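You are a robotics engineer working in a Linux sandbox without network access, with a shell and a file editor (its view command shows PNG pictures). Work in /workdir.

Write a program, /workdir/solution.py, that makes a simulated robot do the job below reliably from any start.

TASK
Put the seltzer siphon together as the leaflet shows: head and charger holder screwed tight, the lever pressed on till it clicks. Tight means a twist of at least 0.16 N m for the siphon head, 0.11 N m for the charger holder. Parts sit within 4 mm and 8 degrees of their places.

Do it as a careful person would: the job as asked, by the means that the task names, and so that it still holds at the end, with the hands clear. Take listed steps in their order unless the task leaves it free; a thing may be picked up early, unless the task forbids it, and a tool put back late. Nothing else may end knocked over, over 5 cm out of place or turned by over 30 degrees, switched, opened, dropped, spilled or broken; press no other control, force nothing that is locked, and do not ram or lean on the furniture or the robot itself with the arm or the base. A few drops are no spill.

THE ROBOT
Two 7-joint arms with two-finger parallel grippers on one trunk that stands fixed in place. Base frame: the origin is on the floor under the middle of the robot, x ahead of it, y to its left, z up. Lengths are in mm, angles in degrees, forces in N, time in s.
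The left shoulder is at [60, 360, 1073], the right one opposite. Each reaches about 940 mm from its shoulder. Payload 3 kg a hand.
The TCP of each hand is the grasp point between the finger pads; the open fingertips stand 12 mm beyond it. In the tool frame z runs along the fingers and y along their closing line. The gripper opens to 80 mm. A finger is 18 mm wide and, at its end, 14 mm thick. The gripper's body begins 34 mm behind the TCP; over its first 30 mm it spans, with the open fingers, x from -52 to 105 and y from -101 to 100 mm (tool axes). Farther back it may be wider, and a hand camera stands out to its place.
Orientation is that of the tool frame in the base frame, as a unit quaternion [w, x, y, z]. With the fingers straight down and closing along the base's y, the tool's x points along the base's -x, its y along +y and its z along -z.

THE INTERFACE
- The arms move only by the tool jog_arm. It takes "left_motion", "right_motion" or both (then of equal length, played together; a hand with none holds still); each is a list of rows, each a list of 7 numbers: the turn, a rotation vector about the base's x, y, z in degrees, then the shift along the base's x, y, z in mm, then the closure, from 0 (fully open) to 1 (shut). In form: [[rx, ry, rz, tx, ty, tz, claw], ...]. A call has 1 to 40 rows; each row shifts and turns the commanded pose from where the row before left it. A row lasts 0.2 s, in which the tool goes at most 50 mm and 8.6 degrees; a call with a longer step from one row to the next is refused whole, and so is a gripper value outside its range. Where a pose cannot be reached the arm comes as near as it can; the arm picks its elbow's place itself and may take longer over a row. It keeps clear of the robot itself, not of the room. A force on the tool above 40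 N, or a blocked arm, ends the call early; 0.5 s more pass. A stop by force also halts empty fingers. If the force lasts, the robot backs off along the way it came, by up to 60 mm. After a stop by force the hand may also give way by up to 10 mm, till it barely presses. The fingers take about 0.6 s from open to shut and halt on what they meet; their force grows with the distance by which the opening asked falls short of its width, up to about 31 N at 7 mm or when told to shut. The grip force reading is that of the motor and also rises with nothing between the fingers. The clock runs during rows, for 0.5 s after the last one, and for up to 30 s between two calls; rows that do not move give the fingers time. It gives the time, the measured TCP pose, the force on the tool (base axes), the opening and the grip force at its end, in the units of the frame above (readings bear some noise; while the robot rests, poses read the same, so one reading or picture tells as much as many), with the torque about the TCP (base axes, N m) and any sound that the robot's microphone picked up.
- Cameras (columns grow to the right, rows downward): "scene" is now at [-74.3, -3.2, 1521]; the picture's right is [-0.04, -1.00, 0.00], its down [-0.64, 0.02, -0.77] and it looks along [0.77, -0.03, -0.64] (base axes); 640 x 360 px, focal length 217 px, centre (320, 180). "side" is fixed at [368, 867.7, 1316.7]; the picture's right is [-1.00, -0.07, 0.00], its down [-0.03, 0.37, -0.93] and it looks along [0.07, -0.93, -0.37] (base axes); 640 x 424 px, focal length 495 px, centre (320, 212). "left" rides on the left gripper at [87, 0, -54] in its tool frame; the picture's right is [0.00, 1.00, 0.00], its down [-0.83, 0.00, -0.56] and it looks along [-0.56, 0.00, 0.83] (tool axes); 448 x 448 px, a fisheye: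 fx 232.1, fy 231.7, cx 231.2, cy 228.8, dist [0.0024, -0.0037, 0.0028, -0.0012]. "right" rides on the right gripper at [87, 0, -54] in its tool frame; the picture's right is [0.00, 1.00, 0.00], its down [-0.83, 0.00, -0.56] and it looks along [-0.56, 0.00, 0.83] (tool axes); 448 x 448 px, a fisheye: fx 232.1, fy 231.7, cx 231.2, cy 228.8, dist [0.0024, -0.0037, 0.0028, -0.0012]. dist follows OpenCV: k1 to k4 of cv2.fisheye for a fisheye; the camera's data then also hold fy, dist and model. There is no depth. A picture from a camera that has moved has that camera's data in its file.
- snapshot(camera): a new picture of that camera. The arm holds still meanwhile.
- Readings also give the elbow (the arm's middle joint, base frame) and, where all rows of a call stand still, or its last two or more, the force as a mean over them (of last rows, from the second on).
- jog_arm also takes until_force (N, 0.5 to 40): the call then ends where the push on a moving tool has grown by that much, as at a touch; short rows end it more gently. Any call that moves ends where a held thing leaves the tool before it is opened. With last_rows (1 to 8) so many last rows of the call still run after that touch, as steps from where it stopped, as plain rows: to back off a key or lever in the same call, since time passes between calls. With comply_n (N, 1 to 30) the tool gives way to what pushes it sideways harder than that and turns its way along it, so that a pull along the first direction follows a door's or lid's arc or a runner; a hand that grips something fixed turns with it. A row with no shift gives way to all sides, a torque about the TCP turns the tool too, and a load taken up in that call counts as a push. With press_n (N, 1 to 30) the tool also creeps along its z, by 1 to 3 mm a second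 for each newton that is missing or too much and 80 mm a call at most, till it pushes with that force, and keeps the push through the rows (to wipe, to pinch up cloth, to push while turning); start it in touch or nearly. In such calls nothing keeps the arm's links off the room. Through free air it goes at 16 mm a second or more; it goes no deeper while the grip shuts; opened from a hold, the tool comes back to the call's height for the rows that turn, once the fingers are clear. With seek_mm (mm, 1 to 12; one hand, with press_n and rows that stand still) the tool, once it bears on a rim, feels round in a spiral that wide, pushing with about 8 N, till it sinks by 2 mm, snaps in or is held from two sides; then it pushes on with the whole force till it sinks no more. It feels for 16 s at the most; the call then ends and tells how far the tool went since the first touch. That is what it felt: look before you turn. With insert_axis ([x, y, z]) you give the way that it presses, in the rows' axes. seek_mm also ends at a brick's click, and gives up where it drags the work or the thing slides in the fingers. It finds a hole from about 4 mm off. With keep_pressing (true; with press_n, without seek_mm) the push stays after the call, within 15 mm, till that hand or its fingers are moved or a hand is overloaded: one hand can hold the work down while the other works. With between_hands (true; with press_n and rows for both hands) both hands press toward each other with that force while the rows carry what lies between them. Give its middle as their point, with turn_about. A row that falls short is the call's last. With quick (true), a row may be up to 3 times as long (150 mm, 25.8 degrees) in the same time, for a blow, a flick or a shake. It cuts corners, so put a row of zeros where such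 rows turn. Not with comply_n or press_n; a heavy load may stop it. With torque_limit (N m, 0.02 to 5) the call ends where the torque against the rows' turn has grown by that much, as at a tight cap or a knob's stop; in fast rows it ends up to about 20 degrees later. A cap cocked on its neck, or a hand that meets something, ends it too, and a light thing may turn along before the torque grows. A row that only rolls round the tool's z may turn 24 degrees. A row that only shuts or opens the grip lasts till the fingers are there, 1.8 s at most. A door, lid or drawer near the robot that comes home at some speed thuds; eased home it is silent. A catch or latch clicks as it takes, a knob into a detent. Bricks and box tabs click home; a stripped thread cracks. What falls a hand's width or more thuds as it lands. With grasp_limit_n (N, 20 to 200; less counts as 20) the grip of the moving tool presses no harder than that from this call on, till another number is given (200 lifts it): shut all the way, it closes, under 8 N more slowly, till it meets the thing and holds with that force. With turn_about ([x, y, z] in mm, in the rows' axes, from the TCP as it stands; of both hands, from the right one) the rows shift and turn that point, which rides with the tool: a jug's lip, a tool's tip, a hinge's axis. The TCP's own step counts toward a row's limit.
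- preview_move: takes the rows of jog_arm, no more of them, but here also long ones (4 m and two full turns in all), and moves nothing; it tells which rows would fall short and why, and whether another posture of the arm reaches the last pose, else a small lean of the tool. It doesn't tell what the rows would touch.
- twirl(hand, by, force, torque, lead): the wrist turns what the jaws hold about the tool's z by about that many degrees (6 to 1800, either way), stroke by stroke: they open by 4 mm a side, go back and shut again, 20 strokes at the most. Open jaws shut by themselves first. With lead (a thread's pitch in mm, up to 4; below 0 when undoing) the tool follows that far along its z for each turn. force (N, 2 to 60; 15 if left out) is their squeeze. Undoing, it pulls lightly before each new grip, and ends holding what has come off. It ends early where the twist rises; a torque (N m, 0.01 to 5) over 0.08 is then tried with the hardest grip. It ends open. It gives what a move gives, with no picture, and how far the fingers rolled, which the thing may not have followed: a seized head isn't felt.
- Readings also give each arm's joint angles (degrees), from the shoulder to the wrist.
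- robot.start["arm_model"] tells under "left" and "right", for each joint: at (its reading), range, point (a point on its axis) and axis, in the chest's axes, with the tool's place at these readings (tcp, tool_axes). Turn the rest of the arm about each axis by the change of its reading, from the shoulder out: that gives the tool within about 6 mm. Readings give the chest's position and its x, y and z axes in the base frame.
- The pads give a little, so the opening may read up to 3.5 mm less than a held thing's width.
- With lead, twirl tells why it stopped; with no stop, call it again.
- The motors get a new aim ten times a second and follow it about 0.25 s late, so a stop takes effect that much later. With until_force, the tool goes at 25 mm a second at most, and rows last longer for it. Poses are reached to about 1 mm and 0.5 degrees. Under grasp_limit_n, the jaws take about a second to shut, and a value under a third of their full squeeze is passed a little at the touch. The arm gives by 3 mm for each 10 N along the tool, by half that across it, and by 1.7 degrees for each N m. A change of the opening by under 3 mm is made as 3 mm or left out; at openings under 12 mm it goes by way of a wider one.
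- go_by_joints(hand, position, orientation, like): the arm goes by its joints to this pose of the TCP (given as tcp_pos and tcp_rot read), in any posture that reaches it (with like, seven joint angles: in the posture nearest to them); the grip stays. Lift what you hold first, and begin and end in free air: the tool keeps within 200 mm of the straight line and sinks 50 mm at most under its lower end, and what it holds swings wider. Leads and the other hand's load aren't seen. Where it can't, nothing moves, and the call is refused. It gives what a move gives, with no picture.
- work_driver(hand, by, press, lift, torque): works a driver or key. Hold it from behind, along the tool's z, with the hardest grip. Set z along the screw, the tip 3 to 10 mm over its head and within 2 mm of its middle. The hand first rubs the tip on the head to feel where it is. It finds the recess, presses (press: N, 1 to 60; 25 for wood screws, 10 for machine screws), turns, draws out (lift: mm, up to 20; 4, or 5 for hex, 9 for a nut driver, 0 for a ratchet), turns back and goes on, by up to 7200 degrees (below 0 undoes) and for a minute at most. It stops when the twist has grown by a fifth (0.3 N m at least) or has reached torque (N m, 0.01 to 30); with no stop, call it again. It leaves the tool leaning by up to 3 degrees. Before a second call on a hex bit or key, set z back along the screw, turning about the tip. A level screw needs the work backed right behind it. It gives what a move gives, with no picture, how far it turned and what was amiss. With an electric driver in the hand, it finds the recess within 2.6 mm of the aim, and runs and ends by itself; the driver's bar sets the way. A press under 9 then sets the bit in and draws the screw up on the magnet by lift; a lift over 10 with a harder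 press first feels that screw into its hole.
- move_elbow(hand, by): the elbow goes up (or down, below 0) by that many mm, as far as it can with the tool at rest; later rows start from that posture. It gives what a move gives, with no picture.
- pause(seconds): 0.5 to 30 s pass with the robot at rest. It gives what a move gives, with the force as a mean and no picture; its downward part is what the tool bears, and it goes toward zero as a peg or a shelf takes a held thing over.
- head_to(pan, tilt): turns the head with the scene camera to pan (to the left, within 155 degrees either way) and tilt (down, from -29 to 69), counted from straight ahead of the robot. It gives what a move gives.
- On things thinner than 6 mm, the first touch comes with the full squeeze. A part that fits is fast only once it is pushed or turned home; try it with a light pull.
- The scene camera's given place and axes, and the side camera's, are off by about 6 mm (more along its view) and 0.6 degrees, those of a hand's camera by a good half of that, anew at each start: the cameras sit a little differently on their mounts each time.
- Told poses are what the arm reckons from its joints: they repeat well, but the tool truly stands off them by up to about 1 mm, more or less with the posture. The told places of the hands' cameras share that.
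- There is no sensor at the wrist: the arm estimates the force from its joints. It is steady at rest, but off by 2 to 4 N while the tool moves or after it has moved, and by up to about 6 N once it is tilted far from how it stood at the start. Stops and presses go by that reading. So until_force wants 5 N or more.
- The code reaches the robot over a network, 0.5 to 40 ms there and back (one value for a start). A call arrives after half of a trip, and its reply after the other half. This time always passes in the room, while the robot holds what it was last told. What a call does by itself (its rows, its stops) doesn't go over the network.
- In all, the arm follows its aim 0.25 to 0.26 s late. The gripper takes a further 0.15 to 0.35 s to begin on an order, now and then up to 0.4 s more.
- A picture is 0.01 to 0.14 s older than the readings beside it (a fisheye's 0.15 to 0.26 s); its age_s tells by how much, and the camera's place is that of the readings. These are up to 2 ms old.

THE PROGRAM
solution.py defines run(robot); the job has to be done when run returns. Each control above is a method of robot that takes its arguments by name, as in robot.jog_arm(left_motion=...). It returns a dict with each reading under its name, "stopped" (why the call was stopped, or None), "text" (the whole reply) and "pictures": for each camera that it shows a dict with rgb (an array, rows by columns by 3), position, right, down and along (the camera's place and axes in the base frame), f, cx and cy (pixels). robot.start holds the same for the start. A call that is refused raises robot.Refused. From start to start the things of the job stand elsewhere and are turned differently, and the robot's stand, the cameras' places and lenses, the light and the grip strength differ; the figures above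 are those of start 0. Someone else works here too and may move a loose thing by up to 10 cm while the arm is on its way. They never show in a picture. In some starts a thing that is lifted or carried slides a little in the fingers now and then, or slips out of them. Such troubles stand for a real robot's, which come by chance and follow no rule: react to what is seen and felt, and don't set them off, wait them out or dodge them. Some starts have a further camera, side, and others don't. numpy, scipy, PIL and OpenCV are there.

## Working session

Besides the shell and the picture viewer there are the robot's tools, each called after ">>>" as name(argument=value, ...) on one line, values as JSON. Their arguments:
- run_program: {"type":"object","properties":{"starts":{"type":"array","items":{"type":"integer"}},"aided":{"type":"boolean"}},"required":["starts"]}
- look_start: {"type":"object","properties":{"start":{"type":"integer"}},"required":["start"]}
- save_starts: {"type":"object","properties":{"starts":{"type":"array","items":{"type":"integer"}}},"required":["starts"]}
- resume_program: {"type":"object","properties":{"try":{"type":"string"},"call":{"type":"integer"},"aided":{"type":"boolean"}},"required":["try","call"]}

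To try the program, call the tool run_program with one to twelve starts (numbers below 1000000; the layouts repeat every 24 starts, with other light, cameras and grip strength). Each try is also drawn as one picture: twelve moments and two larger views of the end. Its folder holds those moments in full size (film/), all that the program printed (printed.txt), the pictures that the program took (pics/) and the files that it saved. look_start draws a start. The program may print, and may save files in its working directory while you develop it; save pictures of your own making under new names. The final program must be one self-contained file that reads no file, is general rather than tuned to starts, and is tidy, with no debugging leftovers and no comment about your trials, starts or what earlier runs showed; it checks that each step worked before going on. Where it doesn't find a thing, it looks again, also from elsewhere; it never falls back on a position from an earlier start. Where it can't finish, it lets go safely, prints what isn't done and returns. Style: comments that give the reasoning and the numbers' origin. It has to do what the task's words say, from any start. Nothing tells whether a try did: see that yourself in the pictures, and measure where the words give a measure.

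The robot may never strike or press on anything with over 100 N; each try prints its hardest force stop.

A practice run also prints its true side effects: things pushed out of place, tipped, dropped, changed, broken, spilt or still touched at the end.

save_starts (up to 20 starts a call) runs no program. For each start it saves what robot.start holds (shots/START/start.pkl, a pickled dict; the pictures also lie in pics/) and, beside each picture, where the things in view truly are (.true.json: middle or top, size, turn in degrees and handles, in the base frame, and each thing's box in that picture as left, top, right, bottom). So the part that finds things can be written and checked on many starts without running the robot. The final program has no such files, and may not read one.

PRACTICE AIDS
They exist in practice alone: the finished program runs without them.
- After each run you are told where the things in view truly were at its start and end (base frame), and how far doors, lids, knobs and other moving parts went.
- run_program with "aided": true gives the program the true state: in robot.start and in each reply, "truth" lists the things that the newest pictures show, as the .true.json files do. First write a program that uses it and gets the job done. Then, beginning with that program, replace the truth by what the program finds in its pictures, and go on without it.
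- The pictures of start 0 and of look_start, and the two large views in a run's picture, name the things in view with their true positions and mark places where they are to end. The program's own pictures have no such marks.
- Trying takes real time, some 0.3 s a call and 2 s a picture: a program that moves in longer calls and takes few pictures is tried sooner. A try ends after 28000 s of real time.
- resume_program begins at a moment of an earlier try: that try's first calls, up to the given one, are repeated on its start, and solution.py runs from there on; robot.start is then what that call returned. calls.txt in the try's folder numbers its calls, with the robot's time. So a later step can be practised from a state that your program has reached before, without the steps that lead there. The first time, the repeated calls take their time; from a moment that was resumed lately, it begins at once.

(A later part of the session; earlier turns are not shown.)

```bash
cd /workdir; cat src/e_arm.py src/f_bench.py
```

```text
# ---------------------------------------------------------------------------- arms

def spots_of(poses, hand):
    """Tool poses as x, y, z, yaw and two swings. Ways are straight lines in these numbers.

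    The last joint spans 328 degrees. The yaw is counted from the middle of that span, which
    turns with the arm, so that no way leads across the gap.
    """
    poses = np.reshape(poses, (-1, 4, 4))
    turned = Rotation.from_matrix((poses @ turn(y=180))[:, :3, :3])
    _, _, z, w = turned.as_quat().T
    reach = poses[:, :3, 3] - SHOULDERS[hand]
    middle = np.degrees(np.arctan2(reach[:, 1], reach[:, 0])) - 45 * SIDE[hand]
    yaw = middle + wrapped(np.degrees(2 * np.arctan2(z, w)) - middle)
    swing = (Rotation.from_rotvec(-yaw[:, None] * UP, True) * turned).as_rotvec(True)
    return np.c_[poses[:, :3, 3], yaw, swing[:, :2]]


def poses_at(spots):
    flat = np.reshape(spots, (-1, 6))
    poses = np.tile(np.eye(4), (len(flat), 1, 1))
    poses[:, :3, 3] = flat[:, :3]
    poses[:, :3, :3] = (Rotation.from_rotvec(flat[:, 3:4] * UP, True)
                        * Rotation.from_rotvec(flat[:, [4, 5, 3]] * (1, 1, 0), True)).as_matrix()
    return (poses @ turn(y=180)).reshape(*np.shape(spots)[:-1], 4, 4)


def way_through(spots, step=40.0, swing=7.5):
    """The tool's pose after each row of a move through the spots, at step mm a row."""
    rows = []
    for first, second in zip(spots, spots[1:]):
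        change = second - first
        count = max(length(change[:3]) / step, length(change[3:]) / swing, 1)
        rows += list(np.linspace(first, second, math.ceil(count) + 1)[1:])
    return poses_at(np.array(rows))


def hand_balls(opening):
    """Balls (x, y, z, radius in the tool frame) that fill fingers, gripper, camera and wrist."""
    fingers = [(x, side * (opening / 2 + y), z, radius) for side in (1, -1)
               for x, y, z, radius in ((3, 7, 5, 7), (-3, 7, 5, 7), (0, 9, -4, 8.5),
                                       (0, 14, -14, 8.5), (0, 17, -25, 10))]
    body = [(0, y, z, 22.5) for y in range(-80, 81, 16) for z in (-55, -80)]
    rest = [(-39, 0, -61, 19), (90, 0, -66, 23), (55, 0, -75, 12), (0, 0, -100, 40),
            (0, 0, -140, 48), (0, 0, -190, 52), (0, 0, -240, 52), (-50, 50, -130, 27),
            (-50, -50, -130, 27)]
    return np.array(fingers + body + rest, float)


def placed_balls(poses, balls):
    centres = np.einsum("...ij,bj->...bi", poses[..., :3, :3], balls[:, :3])
    centres += poses[..., None, :3, 3]
    return np.concatenate([centres, np.broadcast_to(balls[:, 3:], centres[..., :1].shape)], -1)


class Arm:
    """Plays moves through on the arm's model, many at a time."""

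    def __init__(self, hand, model, chest):
        self.hand, self.zero = hand, np.array(model["at"], float)
        self.limits = np.array(model["range"], float)
        self.limits[3, 0] = 33  # the elbow is straight at 27 degrees
        self.points = carried(chest, model["point"])
        self.axes = unit(np.array(model["axis"]) @ chest[:3, :3].T)
        self.tool = shift(*model["tcp"])
        self.tool[:3, :3] = np.transpose(model["tool_axes"])
        self.tool = chest @ self.tool
        self.twists = np.zeros((7, 4, 4))
        self.twists[:, :3, :3] = np.cross(np.eye(3), self.axes[:, None])
        self.twists[:, :3, 3] = np.cross(self.points, self.axes)
        # The forearm runs back from the wrist, which is wider along its own hinge.
        along = self.axes[4] * np.sign(self.axes[4] @ (self.points[4] - self.points[3]))
        self.forearm = np.array([
            [*(self.points[4] - back * along + aside * self.axes[5]), radius]
            for back, aside, radius in [(back, 0, 58) for back in range(0, 400, 55)]
            + [(back, aside, 42) for back in (0, 55, 110, 165) for aside in (-75, 75)]])
        self.home = tool_pose((500, 400 * SIDE[hand], 1090))
        self.home_joints = self.reach(self.home[None], self.zero, self.tool)[0][0]

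    def links(self, joints):
        angles = np.radians(joints - self.zero)[..., None, None]
        steps = (np.eye(4) + np.sin(angles) * self.twists
                 + (1 - np.cos(angles)) * (self.twists @ self.twists))
        return np.stack(list(itertools.accumulate(np.moveaxis(steps, -3, 0), np.matmul)), -3)

    def follow(self, joints, ways):
        """The joints along ways[row, n], and the strain on each way (inf: it can't be gone).

        The robot takes the smallest joint motion that does a row, and so does this.
        """
        # A joint that is near its end already may come back from there.
        low, high = np.minimum(self.limits[:, 0], joints - 6), np.maximum(self.limits[:, 1], joints + 6)
        joints = np.tile(joints, (ways.shape[1], 1))
        track, lost = [], np.zeros(len(joints), bool)
        for row, goals in enumerate([*ways, ways[-1], ways[-1], ways[-1]]):
            links = self.links(joints)
            tools = links[:, 6] @ self.tool
            axes = np.einsum("nkij,kj->nki", links[..., :3, :3], self.axes)
            pivots = np.einsum("nkij,kj->nki", links[..., :3, :3], self.points) + links[..., :3, 3]
            rates = np.concatenate([np.cross(axes, tools[:, None, :3, 3] - pivots) / 300, axes], 2)
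            miss = np.c_[(goals - tools)[:, :3, 3] / 300, np.radians(turn_between(tools, goals))]
            solved = np.linalg.solve(rates.transpose(0, 2, 1) @ rates + 1e-3 * np.eye(6),
                                     miss[..., None])
            joints = joints + np.degrees(rates @ solved)[..., 0]
            lost |= length(miss) > (0.01 if row > len(ways) + 1 else 0.6)
            track.append(joints)
        track = np.array(track)
        leeway = np.minimum(track - low, high - track).min(0)
        strain = (np.maximum(25 - leeway, 0) ** 2).sum(1) / 200
        return track, np.where(lost | (leeway.min(1) < 3), np.inf, strain)

    def reach(self, goals, joints=None, tool=None):
        """The joints at each of the goals and the strain, coming straight from home."""
        first = spots_of(self.home if tool is None else tool, self.hand)
        ways = poses_at(np.linspace(first, spots_of(goals, self.hand), 16)[1:])
        track, strain = self.follow(self.home_joints if joints is None else joints, ways)
        return track[-1], strain

    def balls(self, joints, tools, opening):
        return np.concatenate([placed_balls(tools, hand_balls(opening)),
                               placed_balls(self.links(joints)[..., 4, :, :], self.forearm)], -2)


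def gaps(balls, points):
    """The least room between each set of balls[n, :] and the points, up to 40 mm."""
    room = np.full(balls.shape[:-1], 40.0)
    if len(points):
        reach = balls[..., 3:] + 40
        near = ((balls[..., :3] > points.min(0) - reach)
                & (balls[..., :3] < points.max(0) + reach)).all(-1)
        distance = KDTree(points).query(balls[near][:, :3], distance_upper_bound=100)[0]
        room[near] = np.minimum(distance - balls[near][:, 3], 40)
    return room.min(-1)


BARRED = 200.0  # what costs more than this isn't done


def crowding(room):
    """The cost of passing this close: none from 25 mm on, barred under 4 mm."""
    return (np.maximum(25 - room, 0) / 10) ** 2 + 2 * BARRED * np.maximum(4.5 - room, 0)


def jostling(balls, theirs):
    """The cost of each set of balls[n, :] beside those of the other arm.

    The robot itself won't let its thick links come within 25 mm of the other arm.
    """
    def radii(some):
        return np.where(some[..., 3] > 41, some[..., 3] + 22, some[..., 3] + 2)

    apart = cdist(balls[..., :3].reshape(-1, 3), theirs[:, :3]) - radii(theirs)
    return crowding((apart.min(1).reshape(balls.shape[:2]) - radii(balls)).min(1))


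class Rig:
    """The robot, what it knows of the bench, and moves that keep clear of all that."""

    def __init__(self, robot):
        self.robot, self.now = robot, robot.start
        chest = shift(*self.now["chest position"])
        chest[:3, :3] = np.transpose(self.now["chest axes"])
        self.arms = {hand: Arm(hand, self.now["arm_model"][hand], chest) for hand in HANDS}
        self.closure = {hand: 0.0 for hand in HANDS}
        shots = {hand: self.now["pictures"][hand] for hand in HANDS}
        self.misread, self.told_mounts = {hand: np.zeros(3) for hand in HANDS}, {}
        self.mounts = {hand: Body(None, inverse(self.pose(hand)) @ camera_pose(shot), hand)
                       for hand, shot in shots.items()}
        self.greys = {hand: np.median(shot["rgb"], (0, 1)) for hand, shot in shots.items()}
        self.things, self.strangers, self.edge, self.heard = {}, np.empty((0, 3)), None, ""

    def pose(self, hand):
        pose = shift(*self.now[hand + "_tcp_pos"] - self.misread[hand])
        pose[:3, :3] = Rotation.from_quat(np.roll(self.now[hand + "_tcp_rot"], -1)).as_matrix()
        return pose

    def joints(self, hand):
        return np.array(self.now[hand + "_joint angles"], float)

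    def opening(self, hand):
        return self.now[hand + "_opening"]

    def balls(self, hand):
        return self.arms[hand].balls(self.joints(hand), self.pose(hand), self.opening(hand))

    def short_of(self, hand, goal):
        return length((self.pose(hand) - goal)[:3, 3])

    def held(self, hand):
        return [body for body in self.things.values() if body.hand == hand]

    def standing(self, *apart):
        return [body for body in self.things.values() if body.hand is None and body not in apart]

    def look(self, *hands):
        """A picture from each of these hands. They share the bodies that stand for the tools."""
        tools = {hand: Body(None, self.pose(hand)) for hand in HANDS}
        openings, pictures = {hand: self.opening(hand) for hand in HANDS}, []
        for hand in hands:
            picture = Picture(self.robot.snapshot(camera=hand)["pictures"][hand], hand,
                              self.mounts[hand], tools, openings, self.greys[hand])
            self.greys[hand] = picture.grey
            if self.told_mounts:
                self.steady(picture)
                self.misread[hand] += (self.pose(hand) - tools[hand].pose)[:3, 3]
            pictures.append(picture)
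        return pictures

    def steady(self, picture):
        """Takes the tool's pose from the camera's, since its own reading is a millimetre off."""
        told = self.told_mounts[picture.hand]
        picture.tools[picture.hand].pose = camera_pose(picture.data) @ inverse(told)

    def jog(self, hand, way, rest=0, **options):
        """Goes through the poses, one a row, then rests for some rows. Returns why it stopped."""
        poses = np.array([self.pose(hand), *way])
        rows = np.zeros((len(way) + rest, 7))
        if len(way):
            rows[:len(way), :6] = np.c_[turn_between(poses[:-1], poses[1:]),
                                        np.diff(poses[:, :3, 3], axis=0)]
        rows[:, 6] = self.closure[hand]
        for first in range(0, len(rows), 40):
            self.now = self.robot.jog_arm(**{hand + "_motion": rows[first:first + 40].tolist()},
                                          **options)
            self.heard += str(self.now.get("heard") or "")
            if self.now["stopped"]:
                break
        return self.now["stopped"]

    def slide(self, hand, goal, step=15.0, swing=7.5, **options):
        """Straight to the goal. 15 mm a row keeps a chance knock under about 50 N."""
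        way = way_through(spots_of([self.pose(hand), goal], hand), step, swing)
        return self.jog(hand, way, **options)

    def rise(self, hand, by, step=15.0, **options):
        return self.slide(hand, shift(z=by) @ self.pose(hand), step, **options)

    def grip(self, hand, opening):
        self.closure[hand] = 1 - min(opening, 80) / 80
        self.jog(hand, [], rest=3)

    def cost(self, hand, joints, tools, opening, aim=(), load=()):
        """How crowded the arm is in each of these states. It may come 8 mm closer to its aim."""
        balls = self.arms[hand].balls(joints, tools, opening)
        room = (balls[..., 2] - balls[..., 3]).min(-1) - TABLE
        cost = 2 * BARRED * (room < 1) + crowding(gaps(balls, cloud(aim)) * 2 + 8) / 2
        cost += crowding((balls[:, 10:, 2] - balls[:, 10:, 3]).min(-1) - TABLE) / 2
        for body in load:
            points = carried(body.pose, body.shape.points[:120])
            points = placed_balls(tools, np.c_[points, np.zeros(len(points))])
            cost += 2 * BARRED * (points[..., 2].min(-1) < TABLE + 4)
            balls = np.hstack([balls, points])
        cost += crowding(gaps(balls, cloud(self.standing(*aim))))
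        # Strange things are known only roughly and taken too large, so they forbid nothing.
        cost += (np.clip(20 - gaps(balls, self.strangers), 0, 40) / 12) ** 2
        return cost + jostling(balls, self.balls(OTHER[hand]))

    def rate(self, hand, tools, opening, aim=(), back=(0, 0, 0)):
        """The cost of having the tool at each of these poses, and drawn back from there."""
        total = np.zeros(len(tools))
        for share in (0, 1) if np.any(back) else (0,):
            alive = np.flatnonzero(np.isfinite(total))
            poses = np.array(tools)
            poses[:, :3, 3] += share * np.asarray(back)
            if len(alive):
                joints, cost = self.arms[hand].reach(poses[alive])
                fine = np.isfinite(cost)
                if fine.any():
                    cost[fine] += self.cost(hand, joints[fine], poses[alive][fine], opening, aim)
                total[alive] = np.maximum(total[alive], np.where(cost < BARRED, cost, np.inf))
        return total

    def routes(self, hand, goal):
        """Lists of spots that lead to the goal: straight, round a side or over the top."""
        first, last = spots_of([self.pose(hand), goal], hand)
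        aside = np.r_[unit(np.cross(last[:3] - first[:3], UP)), 0, 0, 0]
        yield first, last
        for by in (-140, -70, 70, 140):
            yield first, (first + last) / 2 + by * aside, last
        for lift, inward, swing in itertools.product(range(0, 330, 45), (0, 0.12), (1, 0.4)):
            corners = np.array([first, last]) * [1, 1, 1, 1, swing, swing]
            corners[:, :3] += inward * (SHOULDERS[hand] - corners[:, :3])
            corners[:, 2] = max(first[2], last[2]) + lift
            if corners[0, 2] < 1220 or not lift:
                yield first, *corners, last
        # A load may also keep low till it is beside a high goal, and rise only there.
        if self.held(hand) and last[2] > first[2] + 90:
            for lift, away, yaw in itertools.product((0, 45), (70, 115, 160), range(0, 360, 45)):
                corners = np.array([first, [*last[:4], *first[4:]], last])
                corners[1:, :3] += np.outer((away, 0.7 * away), turn(z=yaw)[:3, 0])
                corners[:2, 2] = first[2] + lift
                yield first, *corners[0 if lift else 1:], last

    def hazard(self, way, load):
        """The cost of carrying along this way. What falls far or near the edge may get lost."""
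        if not load:
            return 0.0
        points = placed_balls(way, np.c_[cloud(load)[:60], np.zeros(60)])
        high = ramp(points[..., 2].min(1) - TABLE, 10, 130)
        inside = points[..., 0].mean(1) - self.edge
        return (high * (1 + ramp(inside, 150, 30)) + ramp(inside, 70, 10)).sum() / 4

    def travel(self, hand, goal, aim=(), rest=0, step=40.0):
        """To the goal through free air, by the cheapest of the routes."""
        arm, load, best, least = self.arms[hand], self.held(hand), None, BARRED
        opening = max(self.opening(hand), 80 * (1 - self.closure[hand]))
        ways = [way_through(route, step) for route in self.routes(hand, goal)]
        costs = [len(way) / 12 + self.hazard(way, load) for way in ways]
        for cost, way in sorted(zip(costs, ways), key=operator.itemgetter(0)):
            if cost > least:
                break
            fine = way_through(spots_of([self.pose(hand)] * 2 + [*way], hand), 21, 5)
            track, strain = arm.follow(self.joints(hand), fine[:, None])
            cost += strain[0]
            if cost < least:
                crowded = self.cost(hand, track[:len(fine), 0], fine, opening, aim, load)
                # Close quarters at the ends can't be helped, and from a barred state it may get out.
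                unavoidable = np.maximum(np.minimum.accumulate(crowded), min(crowded[[0, -1]].max(), 9))
                cost += (crowded - unavoidable).max()
            if cost < least:
                best, least = way, cost
        if best is None:
            raise Trouble(f"no free way for the {hand} hand")
        stopped = self.jog(hand, best, rest)
        if stopped or self.short_of(hand, goal) > 6:
            raise Trouble(f"the {hand} hand didn't arrive: {stopped or 'it fell short'}")

    def park(self, hand):
        arm = self.arms[hand]
        if abs(self.pose(hand) - arm.home).max() > 5:
            self.travel(hand, arm.home)
        # The elbow wanders from move to move, and the plans start from the home posture.
        if abs(self.joints(hand) - arm.home_joints).max() > 20 and not self.held(hand):
            self.now = self.robot.go_by_joints(
                hand=hand, position=arm.home[:3, 3].tolist(), orientation=[0, 0, 1, 0],
                like=arm.home_joints.tolist())

    def park_both(self):
        """The hand that is nearer its home goes first, which makes way for the other."""
        for hand in sorted(HANDS, key=lambda each: self.short_of(each, self.arms[each].home)):
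            self.park(hand)

# ---------------------------------------------------------------------------- knowing the bench

# Where each hand looks from (x, y) and the yaws of its pictures. Several yaws at one place
# tell how the camera sits on the hand.
STATIONS = {"left": [((690, 150), (75, 0, -100)), ((730, 0), (-160,))],
            "right": [((690, -330), (-75, 0, 100)), ((740, -170), (160,))]}
LOOKOUT = 1050.0  # the fingers then pass 45 mm over the finished siphon
LANDMARKS = ("bottle", "rack", "seal")  # plain to find even with a camera that is off
LOOSE = ("tube", "sleeve", "head", "holder", "charger", "lever")  # each masks the later ones


class Bench(Rig):
    """Finds the things and keeps track of them."""

    def __init__(self, robot):
        super().__init__(robot)
        self.built, self.calibrated = ["bottle"], False
        self.clutter = np.empty((0, 3))  # the strangers' feet, from before any part could stray

    @property
    def siphon(self):
        return [self.things[name] for name in self.built if name in self.things]

    def tour(self, aside):
        """Pictures of the whole bench by the empty hands, a list for each station."""
        stations = []
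        for hand in HANDS:
            if not self.held(hand):
                self.park(OTHER[hand])
                self.grip(hand, 80)
                for point, yaws in STATIONS[hand]:
                    stations.append([])
                    for yaw in yaws:
                        self.travel(hand, tool_pose((*np.add(point, aside), LOOKOUT), yaw), rest=2)
                        stations[-1] += self.look(hand)
                self.park(hand)
        return stations

    def survey(self, wanted):
        """Finds all things anew. While a wanted one is missing it looks again from elsewhere."""
        for aside in ((0, 0), (-80, -130), (-40, 130)):
            stations = self.tour(aside)
            pictures = sum(stations, [])
            if not self.calibrated:
                self.find_mounts(pictures)
            whole = len(stations) == 4  # one hand alone doesn't see all of the bench
            missing = [name for name in LANDMARKS if not self.spot(name, pictures, whole)]
            self.adjust(stations, LANDMARKS)
            missing += [name for name in LOOSE if not self.spot(name, pictures, whole)]
            self.calibrated = True
            if whole:
                self.edge = front_edge(pictures)
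                self.strangers = strangers(pictures, self.standing(), self.edge)
            if not (missing or len(self.clutter)):
                self.clutter = self.strangers[self.strangers[:, 2] < TABLE + 30]
            if not set(missing) & {"bottle", *wanted}:
                break
        return missing

    def find_mounts(self, pictures):
        """A camera sits off its told place, most of all along its view. The fingers show how far."""
        for hand, mount in self.mounts.items():
            own = [picture for picture in pictures if picture.hand == hand]
            # The error of the tool's reading doesn't turn with the hand, so it averages out.
            mount.pose = self.told_mounts[hand] = np.mean(
                [inverse(each.tools[hand].pose) @ camera_pose(each.data) for each in own], 0)
            for picture in own:
                self.steady(picture)
            search(own, lambda picture: picture.fingers[picture.hand],
                   Play([mount], [10, 10, 14, 0, 0, 0], mount.pose), count=4000)
            fit(own, [], [Play([mount], [3, 3, 6, 0.1, 0.1, 0.1], mount.pose)])

    def adjust(self, stations, names):
        """Fits these things to all pictures at once, and at first the cameras' mounts too."""
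        bodies = [self.things[name] for name in names if self.things.get(name) in self.standing()
                  and name not in self.built[1:]]
        plays = [Play(self.siphon if body in self.siphon else [body], [3, 3, 0, 0, 0, 2])
                 for body in bodies]
        plays += [Play([picture.tools[picture.hand] for picture in station],
                       [0.5, 0.5, 0.5, 0.05, 0.05, 0.05]) for station in stations]
        if not self.calibrated:
            plays += [Play([mount], [3, 3, 3, 0.4, 0.4, 0.4]) for mount in self.mounts.values()]
        fit(sum(stations, []), bodies, plays, self.standing())

    def on_siphon(self, name):
        """Whether a part is known to be up on the bottle, rightly seated or not."""
        body = self.things.get(name)
        if name == "bottle" or body not in self.standing() or "bottle" not in self.things:
            return False
        top = carried(body.pose, body.shape.top) - self.things["bottle"].pose[:3, 3]
        return length(top[:2]) < 50 and top[2] > 170

    def spot(self, name, pictures, forget):
        """Finds a thing where it was, in the rack, or else anywhere. Tells whether it did."""
        old = self.things.get(name)
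        if name in self.built[1:] or self.on_siphon(name) or old is not None and old.hand:
            return True
        with_it = {"bottle": filter(self.on_siphon, self.things), "rack": IN_RACK, "seal": ["peg"]}.get(name, ())
        others = self.standing(old, *map(self.things.get, with_it))
        poses = [] if old is None else [old.pose]
        if "rack" in self.things:
            poses += [self.things["rack"].pose @ place for place in IN_RACK.get(name, ())]
        body, score = max((settled(name, pose, pictures, others) for pose in poses),
                          key=lambda each: each[1], default=(None, 0))
        if score < FOUND:
            rests = SET_UP.get(name, []) + RESTS[name]  # the first is how it is laid out
            body = find(name, rests if self.calibrated else rests[:1], pictures, others, self.clutter)
        if name == "bottle" and old is not None:
            if body is not None:
                self.siphon_moved(body.pose[:3, 3] - old.pose[:3, 3], pictures)
        elif body is not None:
            self.things[name] = body
            if name == "seal" and abs(body.pose[2, 3] - TABLE - SEAL_ON_PEG[2, 3]) < 2:
                self.things["peg"] = Body(SHAPES["peg"], body.pose @ inverse(SEAL_ON_PEG))
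        elif forget:
            self.things.pop(name, None)
        return body is not None

    def siphon_moved(self, by, pictures):
        """The bottle is round, so only a head on it can tell whether it has been turned too."""
        bodies = [self.things[name] for name in ("bottle", *filter(self.on_siphon, self.things))]
        for body in bodies:
            body.pose = shift(*by) @ body.pose
        if "head" in self.built:
            head, others = self.things["head"], self.standing(self.things["head"])
            best = max((settled("head", head.pose @ turn(z=yaw), pictures, others, 6)
                        for yaw in range(0, 360, 15)), key=lambda each: each[1])[0]
            yaw = turn_between(head.pose, best.pose)[2]
            Play(bodies, [0, 0, 0, 0, 0, 1]).set(yaw)

    def confirm(self, name, hand):
        """Fits a thing to a close picture by this hand, which makes up for that arm's own error."""
        old = self.things[name]
        group = self.siphon if name in self.built else [old]
        body, score = settled(name, old.pose, self.look(hand), self.standing(old))
        if score < STILL_THERE:
            raise Trouble(f"the {name} isn't where it was")
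        change = body.pose @ inverse(old.pose)
        for each in group:
            each.pose = change @ each.pose

    def watch(self, hand, point, drop=0.0):
        """Brings this hand's camera to see the point from the side, across the other's view.

        It leaves room for the other hand to come down by drop.
        """
        theirs = self.pose(OTHER[hand])
        across = heading(point - (theirs @ self.mounts[OTHER[hand]].pose)[:3, 3])
        gripper = placed_balls(shift(z=-40) @ theirs, hand_balls(0)[10:])  # it will come lower
        off_axis = point - self.things["bottle"].pose[:3, 3]
        tools, costs = [], []
        for yaw, away, up, tilt in itertools.product(
                -SIDE[hand] * np.arange(-20, 150, 20), (260, 330), (50, 110, 170), (25, 45)):
            ahead = turn(z=yaw)[:3, 0]
            eye = point - away * ahead + up * UP
            tools.append(tool_pose(eye, yaw, tilt) @ shift(*-self.mounts[hand].pose[:3, 3]))
            hidden = (ramp(gaps(gripper, np.linspace(point, eye, 30)), 12, -6)
                      + ramp(off_axis @ ahead, 0.4 * SOCKET, SOCKET))
            # Edges show best against the bench; the room behind may be as dark as a part.
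            behind = point + (point - eye) * (point[2] - TABLE) / up
            on_bench = self.edge + 30 < behind[0] < 1000 and abs(behind[1]) < 600
            costs.append(away / 50 + up / 300 + 3 * math.cos(math.radians(yaw - across)) ** 2
                         + 3 * hidden - 1.2 * on_bench)
        costs = costs + jostling(placed_balls(np.array(tools), hand_balls(80)),
                          self.balls(OTHER[hand]) - (0, 0, drop, 0))
        self.closure[hand] = 0.0
        self.travel(hand, tools[np.argmin(costs + self.rate(hand, tools, 80))], rest=2)

    def sight(self, hand, body=None):
        """Fits the siphon, and a part that the hand holds over it, to a picture by each hand.

        The result is true for the working arm: the watching one is taken to be the one that
        is off. Returns the pictures.
        """
        pictures = self.look(hand, OTHER[hand])
        siphon, others = self.siphon, list(self.things.values())
        watcher = Play([pictures[1].tools[OTHER[hand]]], [1.5, 1.5, 1.5, 0.2, 0.2, 0.2])
        search(pictures, lambda _: siphon, Play(siphon, [4, 4, 0, 0, 0, 0]), others)
        fit(pictures, siphon, [Play(siphon, [3, 3, 0, 0, 0, 3]), watcher], others, (4, 2, 2))
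        if agreement(pictures, self.things["bottle"], others) < FOUND:
            raise Trouble("the bottle isn't where it was")
        if body is not None and self.follow_slide(pictures, body) < STILL_THERE:
            raise Trouble("the part can't be made out in the fingers")
        return pictures

    def follow_slide(self, pictures, body):
        """Fits a part in the hand to the pictures, and returns their agreement.

        Between the pads a part can slide and swing, but not shift from one to the other.
        """
        others, best, most = self.standing(), body.pose, 0.0
        pivot = turn(y=math.degrees(math.atan2(body.pose[0, 2], body.pose[2, 2])))
        for slack, swing in ((0, 0), (1, 0), (1, 9), (1, -9), (1, 20), (1, -20)):
            trial = Body(body.shape, turn(y=swing) @ body.pose, body.hand)
            search(pictures, lambda _, trial=trial: [trial],
                   Play([trial], slack * np.array([9, 0, 14, 0, 5, 0]), pivot), others, 1 + 3000 * slack)
            fit(pictures, [trial], [Play([trial], [2, 0.3, 2, 0.3, 1.5, 2], pivot)], others, (4, 2, 2))
            score = agreement(pictures, trial, others) - 0.07 * slack  # mostly it hasn't slid
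            if score > most:
                best, most = trial.pose, score
            if slack and most > SURE:
                break
        body.pose = best
        return most
```

```bash
cd /workdir; sed -n 1,380p src/g_job.py
```

```text
# ---------------------------------------------------------------------------- handling the parts

class Grip(NamedTuple):
    """A way to take a part. Point and lines are in the part's own frame."""
    point: tuple  # what comes between the pads
    depth: float  # how far that is beyond the TCP; the pads end at 12
    width: float  # what the opening then reads
    lines: tuple  # the directions in which the jaws may close
    tilts: tuple  # how far the hand may lean, about that direction
    spare: float = 22.0  # how much wider the jaws open
    final: bool = True  # whether it can put the part on, or only bring it within better reach

    @property
    def opening(self):
        return min(self.width + self.spare, 80)


def level(*yaws):
    return tuple(tuple(turn(z=yaw)[:3, 0]) for yaw in yaws)


AROUND = level(*range(0, 360, 15))
STEEP, LEANING = (0, 12, -12), (0, 12, -12, 24, -24, 35, -35)
SLANTED = LEANING + (45, -45, 55, -55)
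# From the side, with 10 mm between camera and bench and between gripper and spout.
HOLD = Grip((0, 0, 99), 6, 61.4, AROUND, (75,))
GRIPS = {
    "bottle": [HOLD, Grip((0, 0, 168), 2, 34.7, AROUND, LEANING)],
    "sleeve": [Grip((0, 0, 40), 4, 25.3, AROUND, SLANTED, spare=26),  # under the flange
               Grip((0, 0, 11), 5, 25.3, AROUND, SLANTED, final=False)],
    "seal": [Grip((0, 0, 2.5), 8, 31.9, AROUND, STEEP)],
    "tube": [Grip((0, 0, 171), 6, 11.2, AROUND, LEANING),  # by the stub, to push it home
             Grip((0, 0, 173.5), 6, 11.2, AROUND, SLANTED[len(LEANING):]),
             Grip((0, 0, 120), 6, 7.5, AROUND, STEEP, final=False)],
    "head": [Grip((0, 0, 32), 3, 45.9, level(43, 137, 223, 317), LEANING),  # past spout and socket
             Grip((0, 0, 8), 5, 47.8, AROUND, SLANTED + (-65,))],  # by the skirt, once it has fallen
    "lever": [Grip((0, 0, 9), 6, 18.3, level(90, 270), LEANING),
              Grip((-21, 0, 6), 8, 61.5, level(0, 180), SLANTED, spare=12, final=False)],
    "charger": [Grip((0, 0, 50), 3, 17.4, AROUND, SLANTED)],
    "holder": [Grip((0, 0, 37), 3.5, 31.3, AROUND, SLANTED),
               Grip((0, 0, 30), 7, 31.3, AROUND, LEANING, spare=10, final=False),
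               Grip((0, 0, 11), 5, 31.3, AROUND, SLANTED[len(STEEP):], final=False),
               Grip((0, 0, 28.5), 6, 57, ((0, 0, 1), (0, 0, -1)), LEANING, spare=12, final=False)],
}
FINAL_GRIPS = {name: [grip for grip in grips if grip.final] for name, grips in GRIPS.items()}
# For screwing the hand is upright, and on the holder the fingers go round above the lever.
SCREW_GRIPS = {"head": GRIPS["head"][0]._replace(tilts=(0,)),
               "holder": GRIPS["holder"][0]._replace(tilts=(0,), point=(0, 0, 47))}


class Seat(NamedTuple):
    """Where and how a part goes on. Heights are counted from its place in the finished siphon."""
    base: str
    point: tuple  # that place, in the frame of the base
    stops: tuple  # the heights at which it is lined up, each 5 mm before a rim has to pass another
    push: float  # the force (N) with which it is set down
    let_go: float  # it has to get this low before the fingers open
    rest: float = 0.0  # where it then sits: on the start of its thread, if it has one
    lowest: float = -np.inf  # fingers under a flange have to stop short of the neck


SEATS = {
    "sleeve": Seat("bottle", (0, 0, 123), (60,), 7, 42, lowest=30),  # it slides the rest of the way
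    "seal": Seat("bottle", (0, 0, 182), (7,), 7, 5),
    "tube": Seat("seal", (0, 0, -155), (165,), 30, 4),
    "head": Seat("bottle", (0, 0, 166), (44, 29), 7, 9, 6.4),
    "lever": Seat("head", (0, 0, 54), (15,), 32, 4),
    "charger": Seat("head", (0, SOCKET, 22), (33,), 7, 10),
    "holder": Seat("head", (0, SOCKET, 37), (55, 18), 7, 8, 4.3),
}
GIVE = 0.6  # mm by which the arm yields to each newton; to push, it aims that much deeper


class Plan(NamedTuple):
    cost: float = np.inf
    hand: str = None
    grip: Grip = None
    grasp: np.ndarray = None  # the tool's pose in the part's frame
    place: np.ndarray = None


COST = operator.attrgetter("cost")


def slant(tools):
    """The cost of leaning: a hand that points straight down is the most exact."""
    tilt = np.degrees(np.arccos(np.clip(-tools[..., 2, 2], -1, 1)))
    return (tilt / 30) ** 2 + (np.maximum(tilt - 60, 0) / 5) ** 2


def stretch(points):
    """The cost of working over these points. Straight down, a hand gets 770 mm from its shoulder."""
    far = np.max([length((points - SHOULDERS[hand])[:, :2]) for hand in HANDS], 0)
    return (np.maximum(far - 690, 0) / 30) ** 2


def grasps(grip, pose):
    """The tool poses that take a part, which has this pose, with this grip."""
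    lines, tools = np.array(grip.lines) @ pose[:3, :3].T, []
    if grip.lines is AROUND and 10 < lean(pose) < 170:
        lines = np.outer((1, -1), np.cross(pose[:3, 2], UP))
    for line, tilt in itertools.product(lines, grip.tilts):
        if abs(line[2]) < 0.15:
            tool = tool_pose(carried(pose, grip.point), heading(line) - 90, tilt)
            tool = tool @ shift(z=-grip.depth)
            tips = carried(tool, [(9, 0, 12), (-9, 0, 12)])[:, 2].min()
            tools.append(shift(z=max(TABLE + 2 - tips, 0)) @ tool)
    return np.reshape(tools, (-1, 4, 4))


def approach(grip, tools):
    """From where the hand comes to a grasp: from above the low things, or from the side."""
    if grip is HOLD:
        return -60 * unit(tools[..., :3, 2] * (1, 1, 0))
    return np.maximum(TABLE + 90 - tools[..., 2, 3:], 45) * UP


def hover(name):
    """How high a thing is carried over the bench. If the bottle slips, it has to land upright."""
    return 8 if name == "bottle" else 15


def all_round(pose, step=20):
    """The pose, turned to all sides about the vertical through its origin."""
    there = shift(*pose[:3, 3])
    return np.array([there @ turn(z=yaw) @ inverse(there) @ pose for yaw in range(0, 360, step)])


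class Handling(Bench):
    """Takes parts up and sets them down."""

    def __init__(self, robot):
        super().__init__(robot)
        # For each hand: the move that gets it clear of what it is at, and how it grips.
        self.retreats, self.grips = dict.fromkeys(HANDS), dict.fromkeys(HANDS, HOLD)

    def group(self, name):
        return self.siphon if name == "bottle" else [self.things[name]]

    def supports(self, body):
        return [other for other in self.standing(body) if other.covers(body.middle)]

    @contextlib.contextmanager
    def without(self, bodies):
        """For planning with things that will be elsewhere by then."""
        known = self.things
        self.things = {name: body for name, body in known.items() if body not in bodies}
        yield
        self.things = known

    def picks(self, group, grips):
        """The ways to take the group by its first body, the best one first."""
        pose, picks = group[0].pose, []
        for hand, grip in itertools.product(HANDS, grips):
            tools = grasps(grip, pose)
            costs = slant(tools) + self.rate(hand, tools, grip.opening,
                                             group + self.supports(group[0]), approach(grip, tools))
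            picks += [Plan(cost, hand, grip, inverse(pose) @ tool)
                      for cost, tool in zip(costs, tools) if cost < np.inf]
        return sorted(picks, key=COST)

    def plan(self, name, pose, grips, places, lift, aim=(), extra=0.0):
        """The best way to take a part from the pose to one of the places, coming from above."""
        group, best, tried = self.group(name), Plan(), set()
        there = [Body(body.shape, pose @ inverse(group[0].pose) @ body.pose) for body in group]
        extra = extra + length(turn_between(pose, places)) / 150  # turning it takes time
        with self.without(group):
            for pick in self.picks(there, grips):
                # Where any turn of the place will do, grasps that differ by a turn end alike.
                kind = (pick.hand, pick.grip, *pick.grasp[2 if len(places) > 1 else 0, :3].round(2))
                if pick.cost < best.cost and kind not in tried and not self.held(pick.hand):
                    tried.add(kind)
                    best = min(best, self.placing(pick, places, lift, aim, extra), key=COST)
        return best

    def placing(self, pick, places, lift, aim=(), extra=0.0):
        """The plan, carried on to the best of the places."""
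        tools = places @ pick.grasp
        # With its camera toward its own shoulder the wrist has the most room to turn.
        outward = unit((tools[:, :3, 3] - SHOULDERS[pick.hand]) * (1, 1, 0))
        costs = (extra + slant(tools) + (1 + (tools[:, :3, 0] * outward).sum(1)) / 2
                 + self.rate(pick.hand, tools, pick.grip.opening, aim, lift * UP))
        return pick._replace(cost=pick.cost + costs.min(), place=places[costs.argmin()])

    def close_on(self, name, hand, grip, grasp):
        """Brings the hand to the grasp and shuts it."""
        body = self.things[name]
        aim = [body, *self.supports(body), *(self.siphon if name in self.built else ())]
        self.grips[hand], self.closure[hand] = grip, 1 - grip.opening / 80
        back = shift(*approach(grip, body.pose @ grasp))
        self.travel(hand, back @ body.pose @ grasp, aim, rest=2)
        self.confirm(name, hand)
        self.retreats[hand] = back
        self.slide(hand, back @ body.pose @ grasp)
        if self.slide(hand, body.pose @ grasp, 5, until_force=10, rest=1):
            raise Trouble(f"the hand met something on its way to the {name}")
        if name not in self.built:
            self.confirm(name, hand)  # a loose part may be moved up to the last moment
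        self.slide(hand, body.pose @ grasp)
        if self.short_of(hand, body.pose @ grasp) > 3:
            raise Trouble(f"the {hand} hand can't get to the {name}")
        self.grip(hand, 0)
        if abs(self.opening(hand) - grip.width) > 2.8:
            raise Trouble(f"the fingers didn't close on the {name} as they should")

    def take(self, name, plan):
        self.close_on(name, plan.hand, plan.grip, plan.grasp)
        change = inverse(self.things[name].pose @ plan.grasp)
        for body in self.group(name):
            body.pose, body.hand = change @ body.pose, plan.hand

    def has_hold(self, hand):
        """Fingers that have lost their part are shut, or on their way there with no force."""
        return bool(self.held(hand)) and self.opening(hand) > 3 and self.now[hand + "_grip_force"] > 5

    def check_hold(self, hand):
        if not self.has_hold(hand):
            raise Trouble("the part has slipped out of the fingers")

    def lift(self, name, plan):
        """Takes the part and lifts it clear of what it stood in or on."""
        body = self.things[name]
        top = cloud(self.supports(body))[:, 2].max(initial=TABLE) if name != "bottle" else TABLE
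        height = top - cloud([body])[:, 2].min() + hover(name)
        self.take(name, plan)
        if self.rise(plan.hand, height, 10):
            raise Trouble(f"the {name} didn't come up")
        self.retreats[plan.hand] = None
        self.check_hold(plan.hand)

    def carry(self, name, place):
        """Takes a thing to this place at 150 mm a second; the tall bottle goes half as fast."""
        body = self.things[name]
        self.travel(body.hand, place @ inverse(body.pose), step=15 if name == "bottle" else 30)
        self.check_hold(body.hand)

    def let_go(self, hand):
        """Opens the hand and draws it back. What it had stays where it is."""
        for body in self.held(hand):
            body.pose, body.hand = self.pose(hand) @ body.pose, None
        if self.closure[hand] == 1:
            self.grip(hand, max(self.grips[hand].opening, self.opening(hand) + 10))
        self.draw_back(hand)

    def draw_back(self, hand):
        back, self.retreats[hand] = self.retreats[hand], None
        if back is not None and self.slide(hand, back @ self.pose(hand), 12, rest=1):
            raise Trouble(f"the {hand} hand is caught")

    def sink(self, hand, by, force):
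        """Straight down, ever more slowly, till the force is met. Tells whether it was."""
        shares = 1 - np.linspace(1, 0, min(math.ceil(by / 1.5), 40) + 1)[1:] ** 1.5
        return self.jog(hand, [shift(z=-by * share) @ self.pose(hand) for share in shares],
                        until_force=force)

    def set_down(self, name, plan):
        """Sets what the hand has down on the bench."""
        hand, body = plan.hand, self.things[name]
        goal = plan.place @ inverse(body.pose)
        self.carry(name, shift(z=hover(name)) @ plan.place)
        self.retreats[hand] = shift(*approach(plan.grip, goal))
        if not self.sink(hand, hover(name) + 10, 7):
            raise Trouble(f"the {name} found nothing to stand on")
        self.let_go(hand)
        self.rest_on_bench(name)

    def rest_on_bench(self, name):
        """Takes a thing that was let go to have settled into the nearest of its ways to rest."""
        pose = self.things[name].pose
        rest = max(RESTS[name], key=lambda each: each[2, :3] @ pose[2, :3])
        rest = turn(z=turn_between(rest, pose)[2]) @ rest
        change = shift(*(pose - rest)[:2, 3]) @ rest @ inverse(pose)
        for body in self.group(name):
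            body.pose = change @ body.pose

    def spots(self, name, room):
        """Points of the bench, first the part's own, and their costs.

        The best ones have this much room around them and lie near to both arms.
        """
        points = np.mgrid[self.edge + 60:800:20, -300:301:20, TABLE:TABLE + 1].reshape(3, -1).T
        points = np.vstack([(*self.things[name].pose[:2, 3], TABLE), points])
        costs = stretch(points) + ramp(points[:, 0] - self.edge, 120, 60)
        for body in self.standing(*self.group(name)):
            apart = cdist(points[:, :2], cloud([body])[:300, :2]).min(1)
            costs += (np.maximum(room - apart, 0) / 35) ** 2
            costs[1:][apart[1:] < 50] = np.inf
        apart = cdist(points[:, :2], self.strangers[:, :2]).min(1, initial=np.inf)
        return points, costs + (np.maximum(80 - apart, 0) / 15) ** 2

    def lay_bys(self, name):
        """Places where a thing may be laid down: those at the best spot, then at two others."""
        points, costs = (each[1:] for each in self.spots(name, 170))
        for _ in range(3):
            point = points[costs.argmin()]
            costs[length(points - point) < 120] = np.inf
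            yield np.concatenate([all_round(shift(*point[:2]), 45)
                                  @ shift(*-carried(rest, SHAPES[name].middle)[:2]) @ rest
                                  for rest in RESTS[name]])

    def detour(self, name, seats, lift):
        """A plan to lay a part where, and turned so that, it can well be taken to be put on."""
        best = Plan()
        for places in self.lay_bys(name):
            onward = [self.plan(name, place, FINAL_GRIPS[name], seats, lift, self.siphon).cost
                      for place in places]
            # Where that takes more than one move, the first is to get it nearer to upright.
            onward = np.minimum(onward, [100 + lean(place) / 5 for place in places])
            best = min(best, self.plan(name, self.things[name].pose, GRIPS[name], places, 15,
                                       extra=onward), key=COST)
            if best.cost < 20:
                break
        return best

    def holding(self, name):
        """The start of a plan for a thing that a hand has already."""
        body = self.things[name]
        return Plan(0, body.hand, self.grips[body.hand], inverse(body.pose))

    def put_aside(self, name):
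        plan = min((self.placing(self.holding(name), places, 15) for places in self.lay_bys(name)),
                   key=COST)
        if plan.cost == np.inf:
            raise Trouble(f"there is no room to lay the {name} down")
        self.set_down(name, plan)


# ---------------------------------------------------------------------------- the job

THREAD = 720.0  # both threads take two turns
TIGHT = 0.26  # N m: the larger of the twists asked for, and 0.1 for the reading's error
# Where a part is tried when it lands on a rim. The fits leave about 1 mm of play.
PECKS = [(0, 0), *1.6 * np.array(level(0, 120, 240, 60, 180, 300))[:, :2]]


def stroke_poses(name, hand, pose):
    """The tool's poses along the clockwise stroke that suits the wrist's span best."""
    tools = grasps(SCREW_GRIPS[name], pose)
    middle = heading(pose[:3, 3] - SHOULDERS[hand]) - 45 * SIDE[hand]
    first = tools[abs(spots_of(tools, hand)[:, 3] - middle - 95).argmin()]
    return np.array([first @ turn(z=by) for by in np.linspace(0, 190, 7)])


class Job(Handling):
    def __init__(self, robot):
        super().__init__(robot)
        self.turned = {"head": 0.0, "holder": 0.0}

    def hold_for(self, name, place):
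        """The best way to hold the bottle at this place while the other hand screws the part."""
        seat, best = place @ inverse(self.things["bottle"].pose) @ self.seat(name), Plan()
        with self.without(self.siphon):
            holds = self.picks([Body(SHAPES["bottle"], place)], [HOLD])
        for hold in holds:
            if hold.cost < best.cost:
                arm, tool = self.arms[hold.hand], place @ hold.grasp
                holding = arm.balls(arm.reach(tool[None])[0][0], tool, HOLD.width)
                arm = self.arms[OTHER[hold.hand]]
                tools = stroke_poses(name, arm.hand, seat)
                tools = np.concatenate([tools, shift(z=45) @ tools])
                joints, cost = arm.reach(tools)
                cost += jostling(arm.balls(joints, tools, SCREW_GRIPS[name].opening), holding)
                if hold.cost + cost.max() < min(best.cost, BARRED):
                    best = hold._replace(cost=hold.cost + cost.max())
        return best

    def blocking(self, name, points):
        """What it costs to take a part while the siphon stands at each of the points."""
        radius = 60 if SEATS[name].base == "head" else 31  # with the spout, or the bottle alone
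        least = np.full(len(points), 30.0)
        with self.without(self.siphon):
            picks = self.picks([self.things[name]], GRIPS[name])
        for hand, grip in {(pick.hand, pick.grip) for pick in picks}:
            own = [pick for pick in picks if (pick.hand, pick.grip) == (hand, grip)]
            tools = self.things[name].pose @ np.array([pick.grasp for pick in own])
            arm = self.arms[hand]
            for pick, balls in zip(own, arm.balls(arm.reach(tools)[0], tools, grip.opening)):
                balls = balls[balls[:, 2] - balls[:, 3] < TABLE + 260]
                room = (cdist(points[:, :2], balls[:, :2]) - balls[:, 3]).min(1) - radius
```

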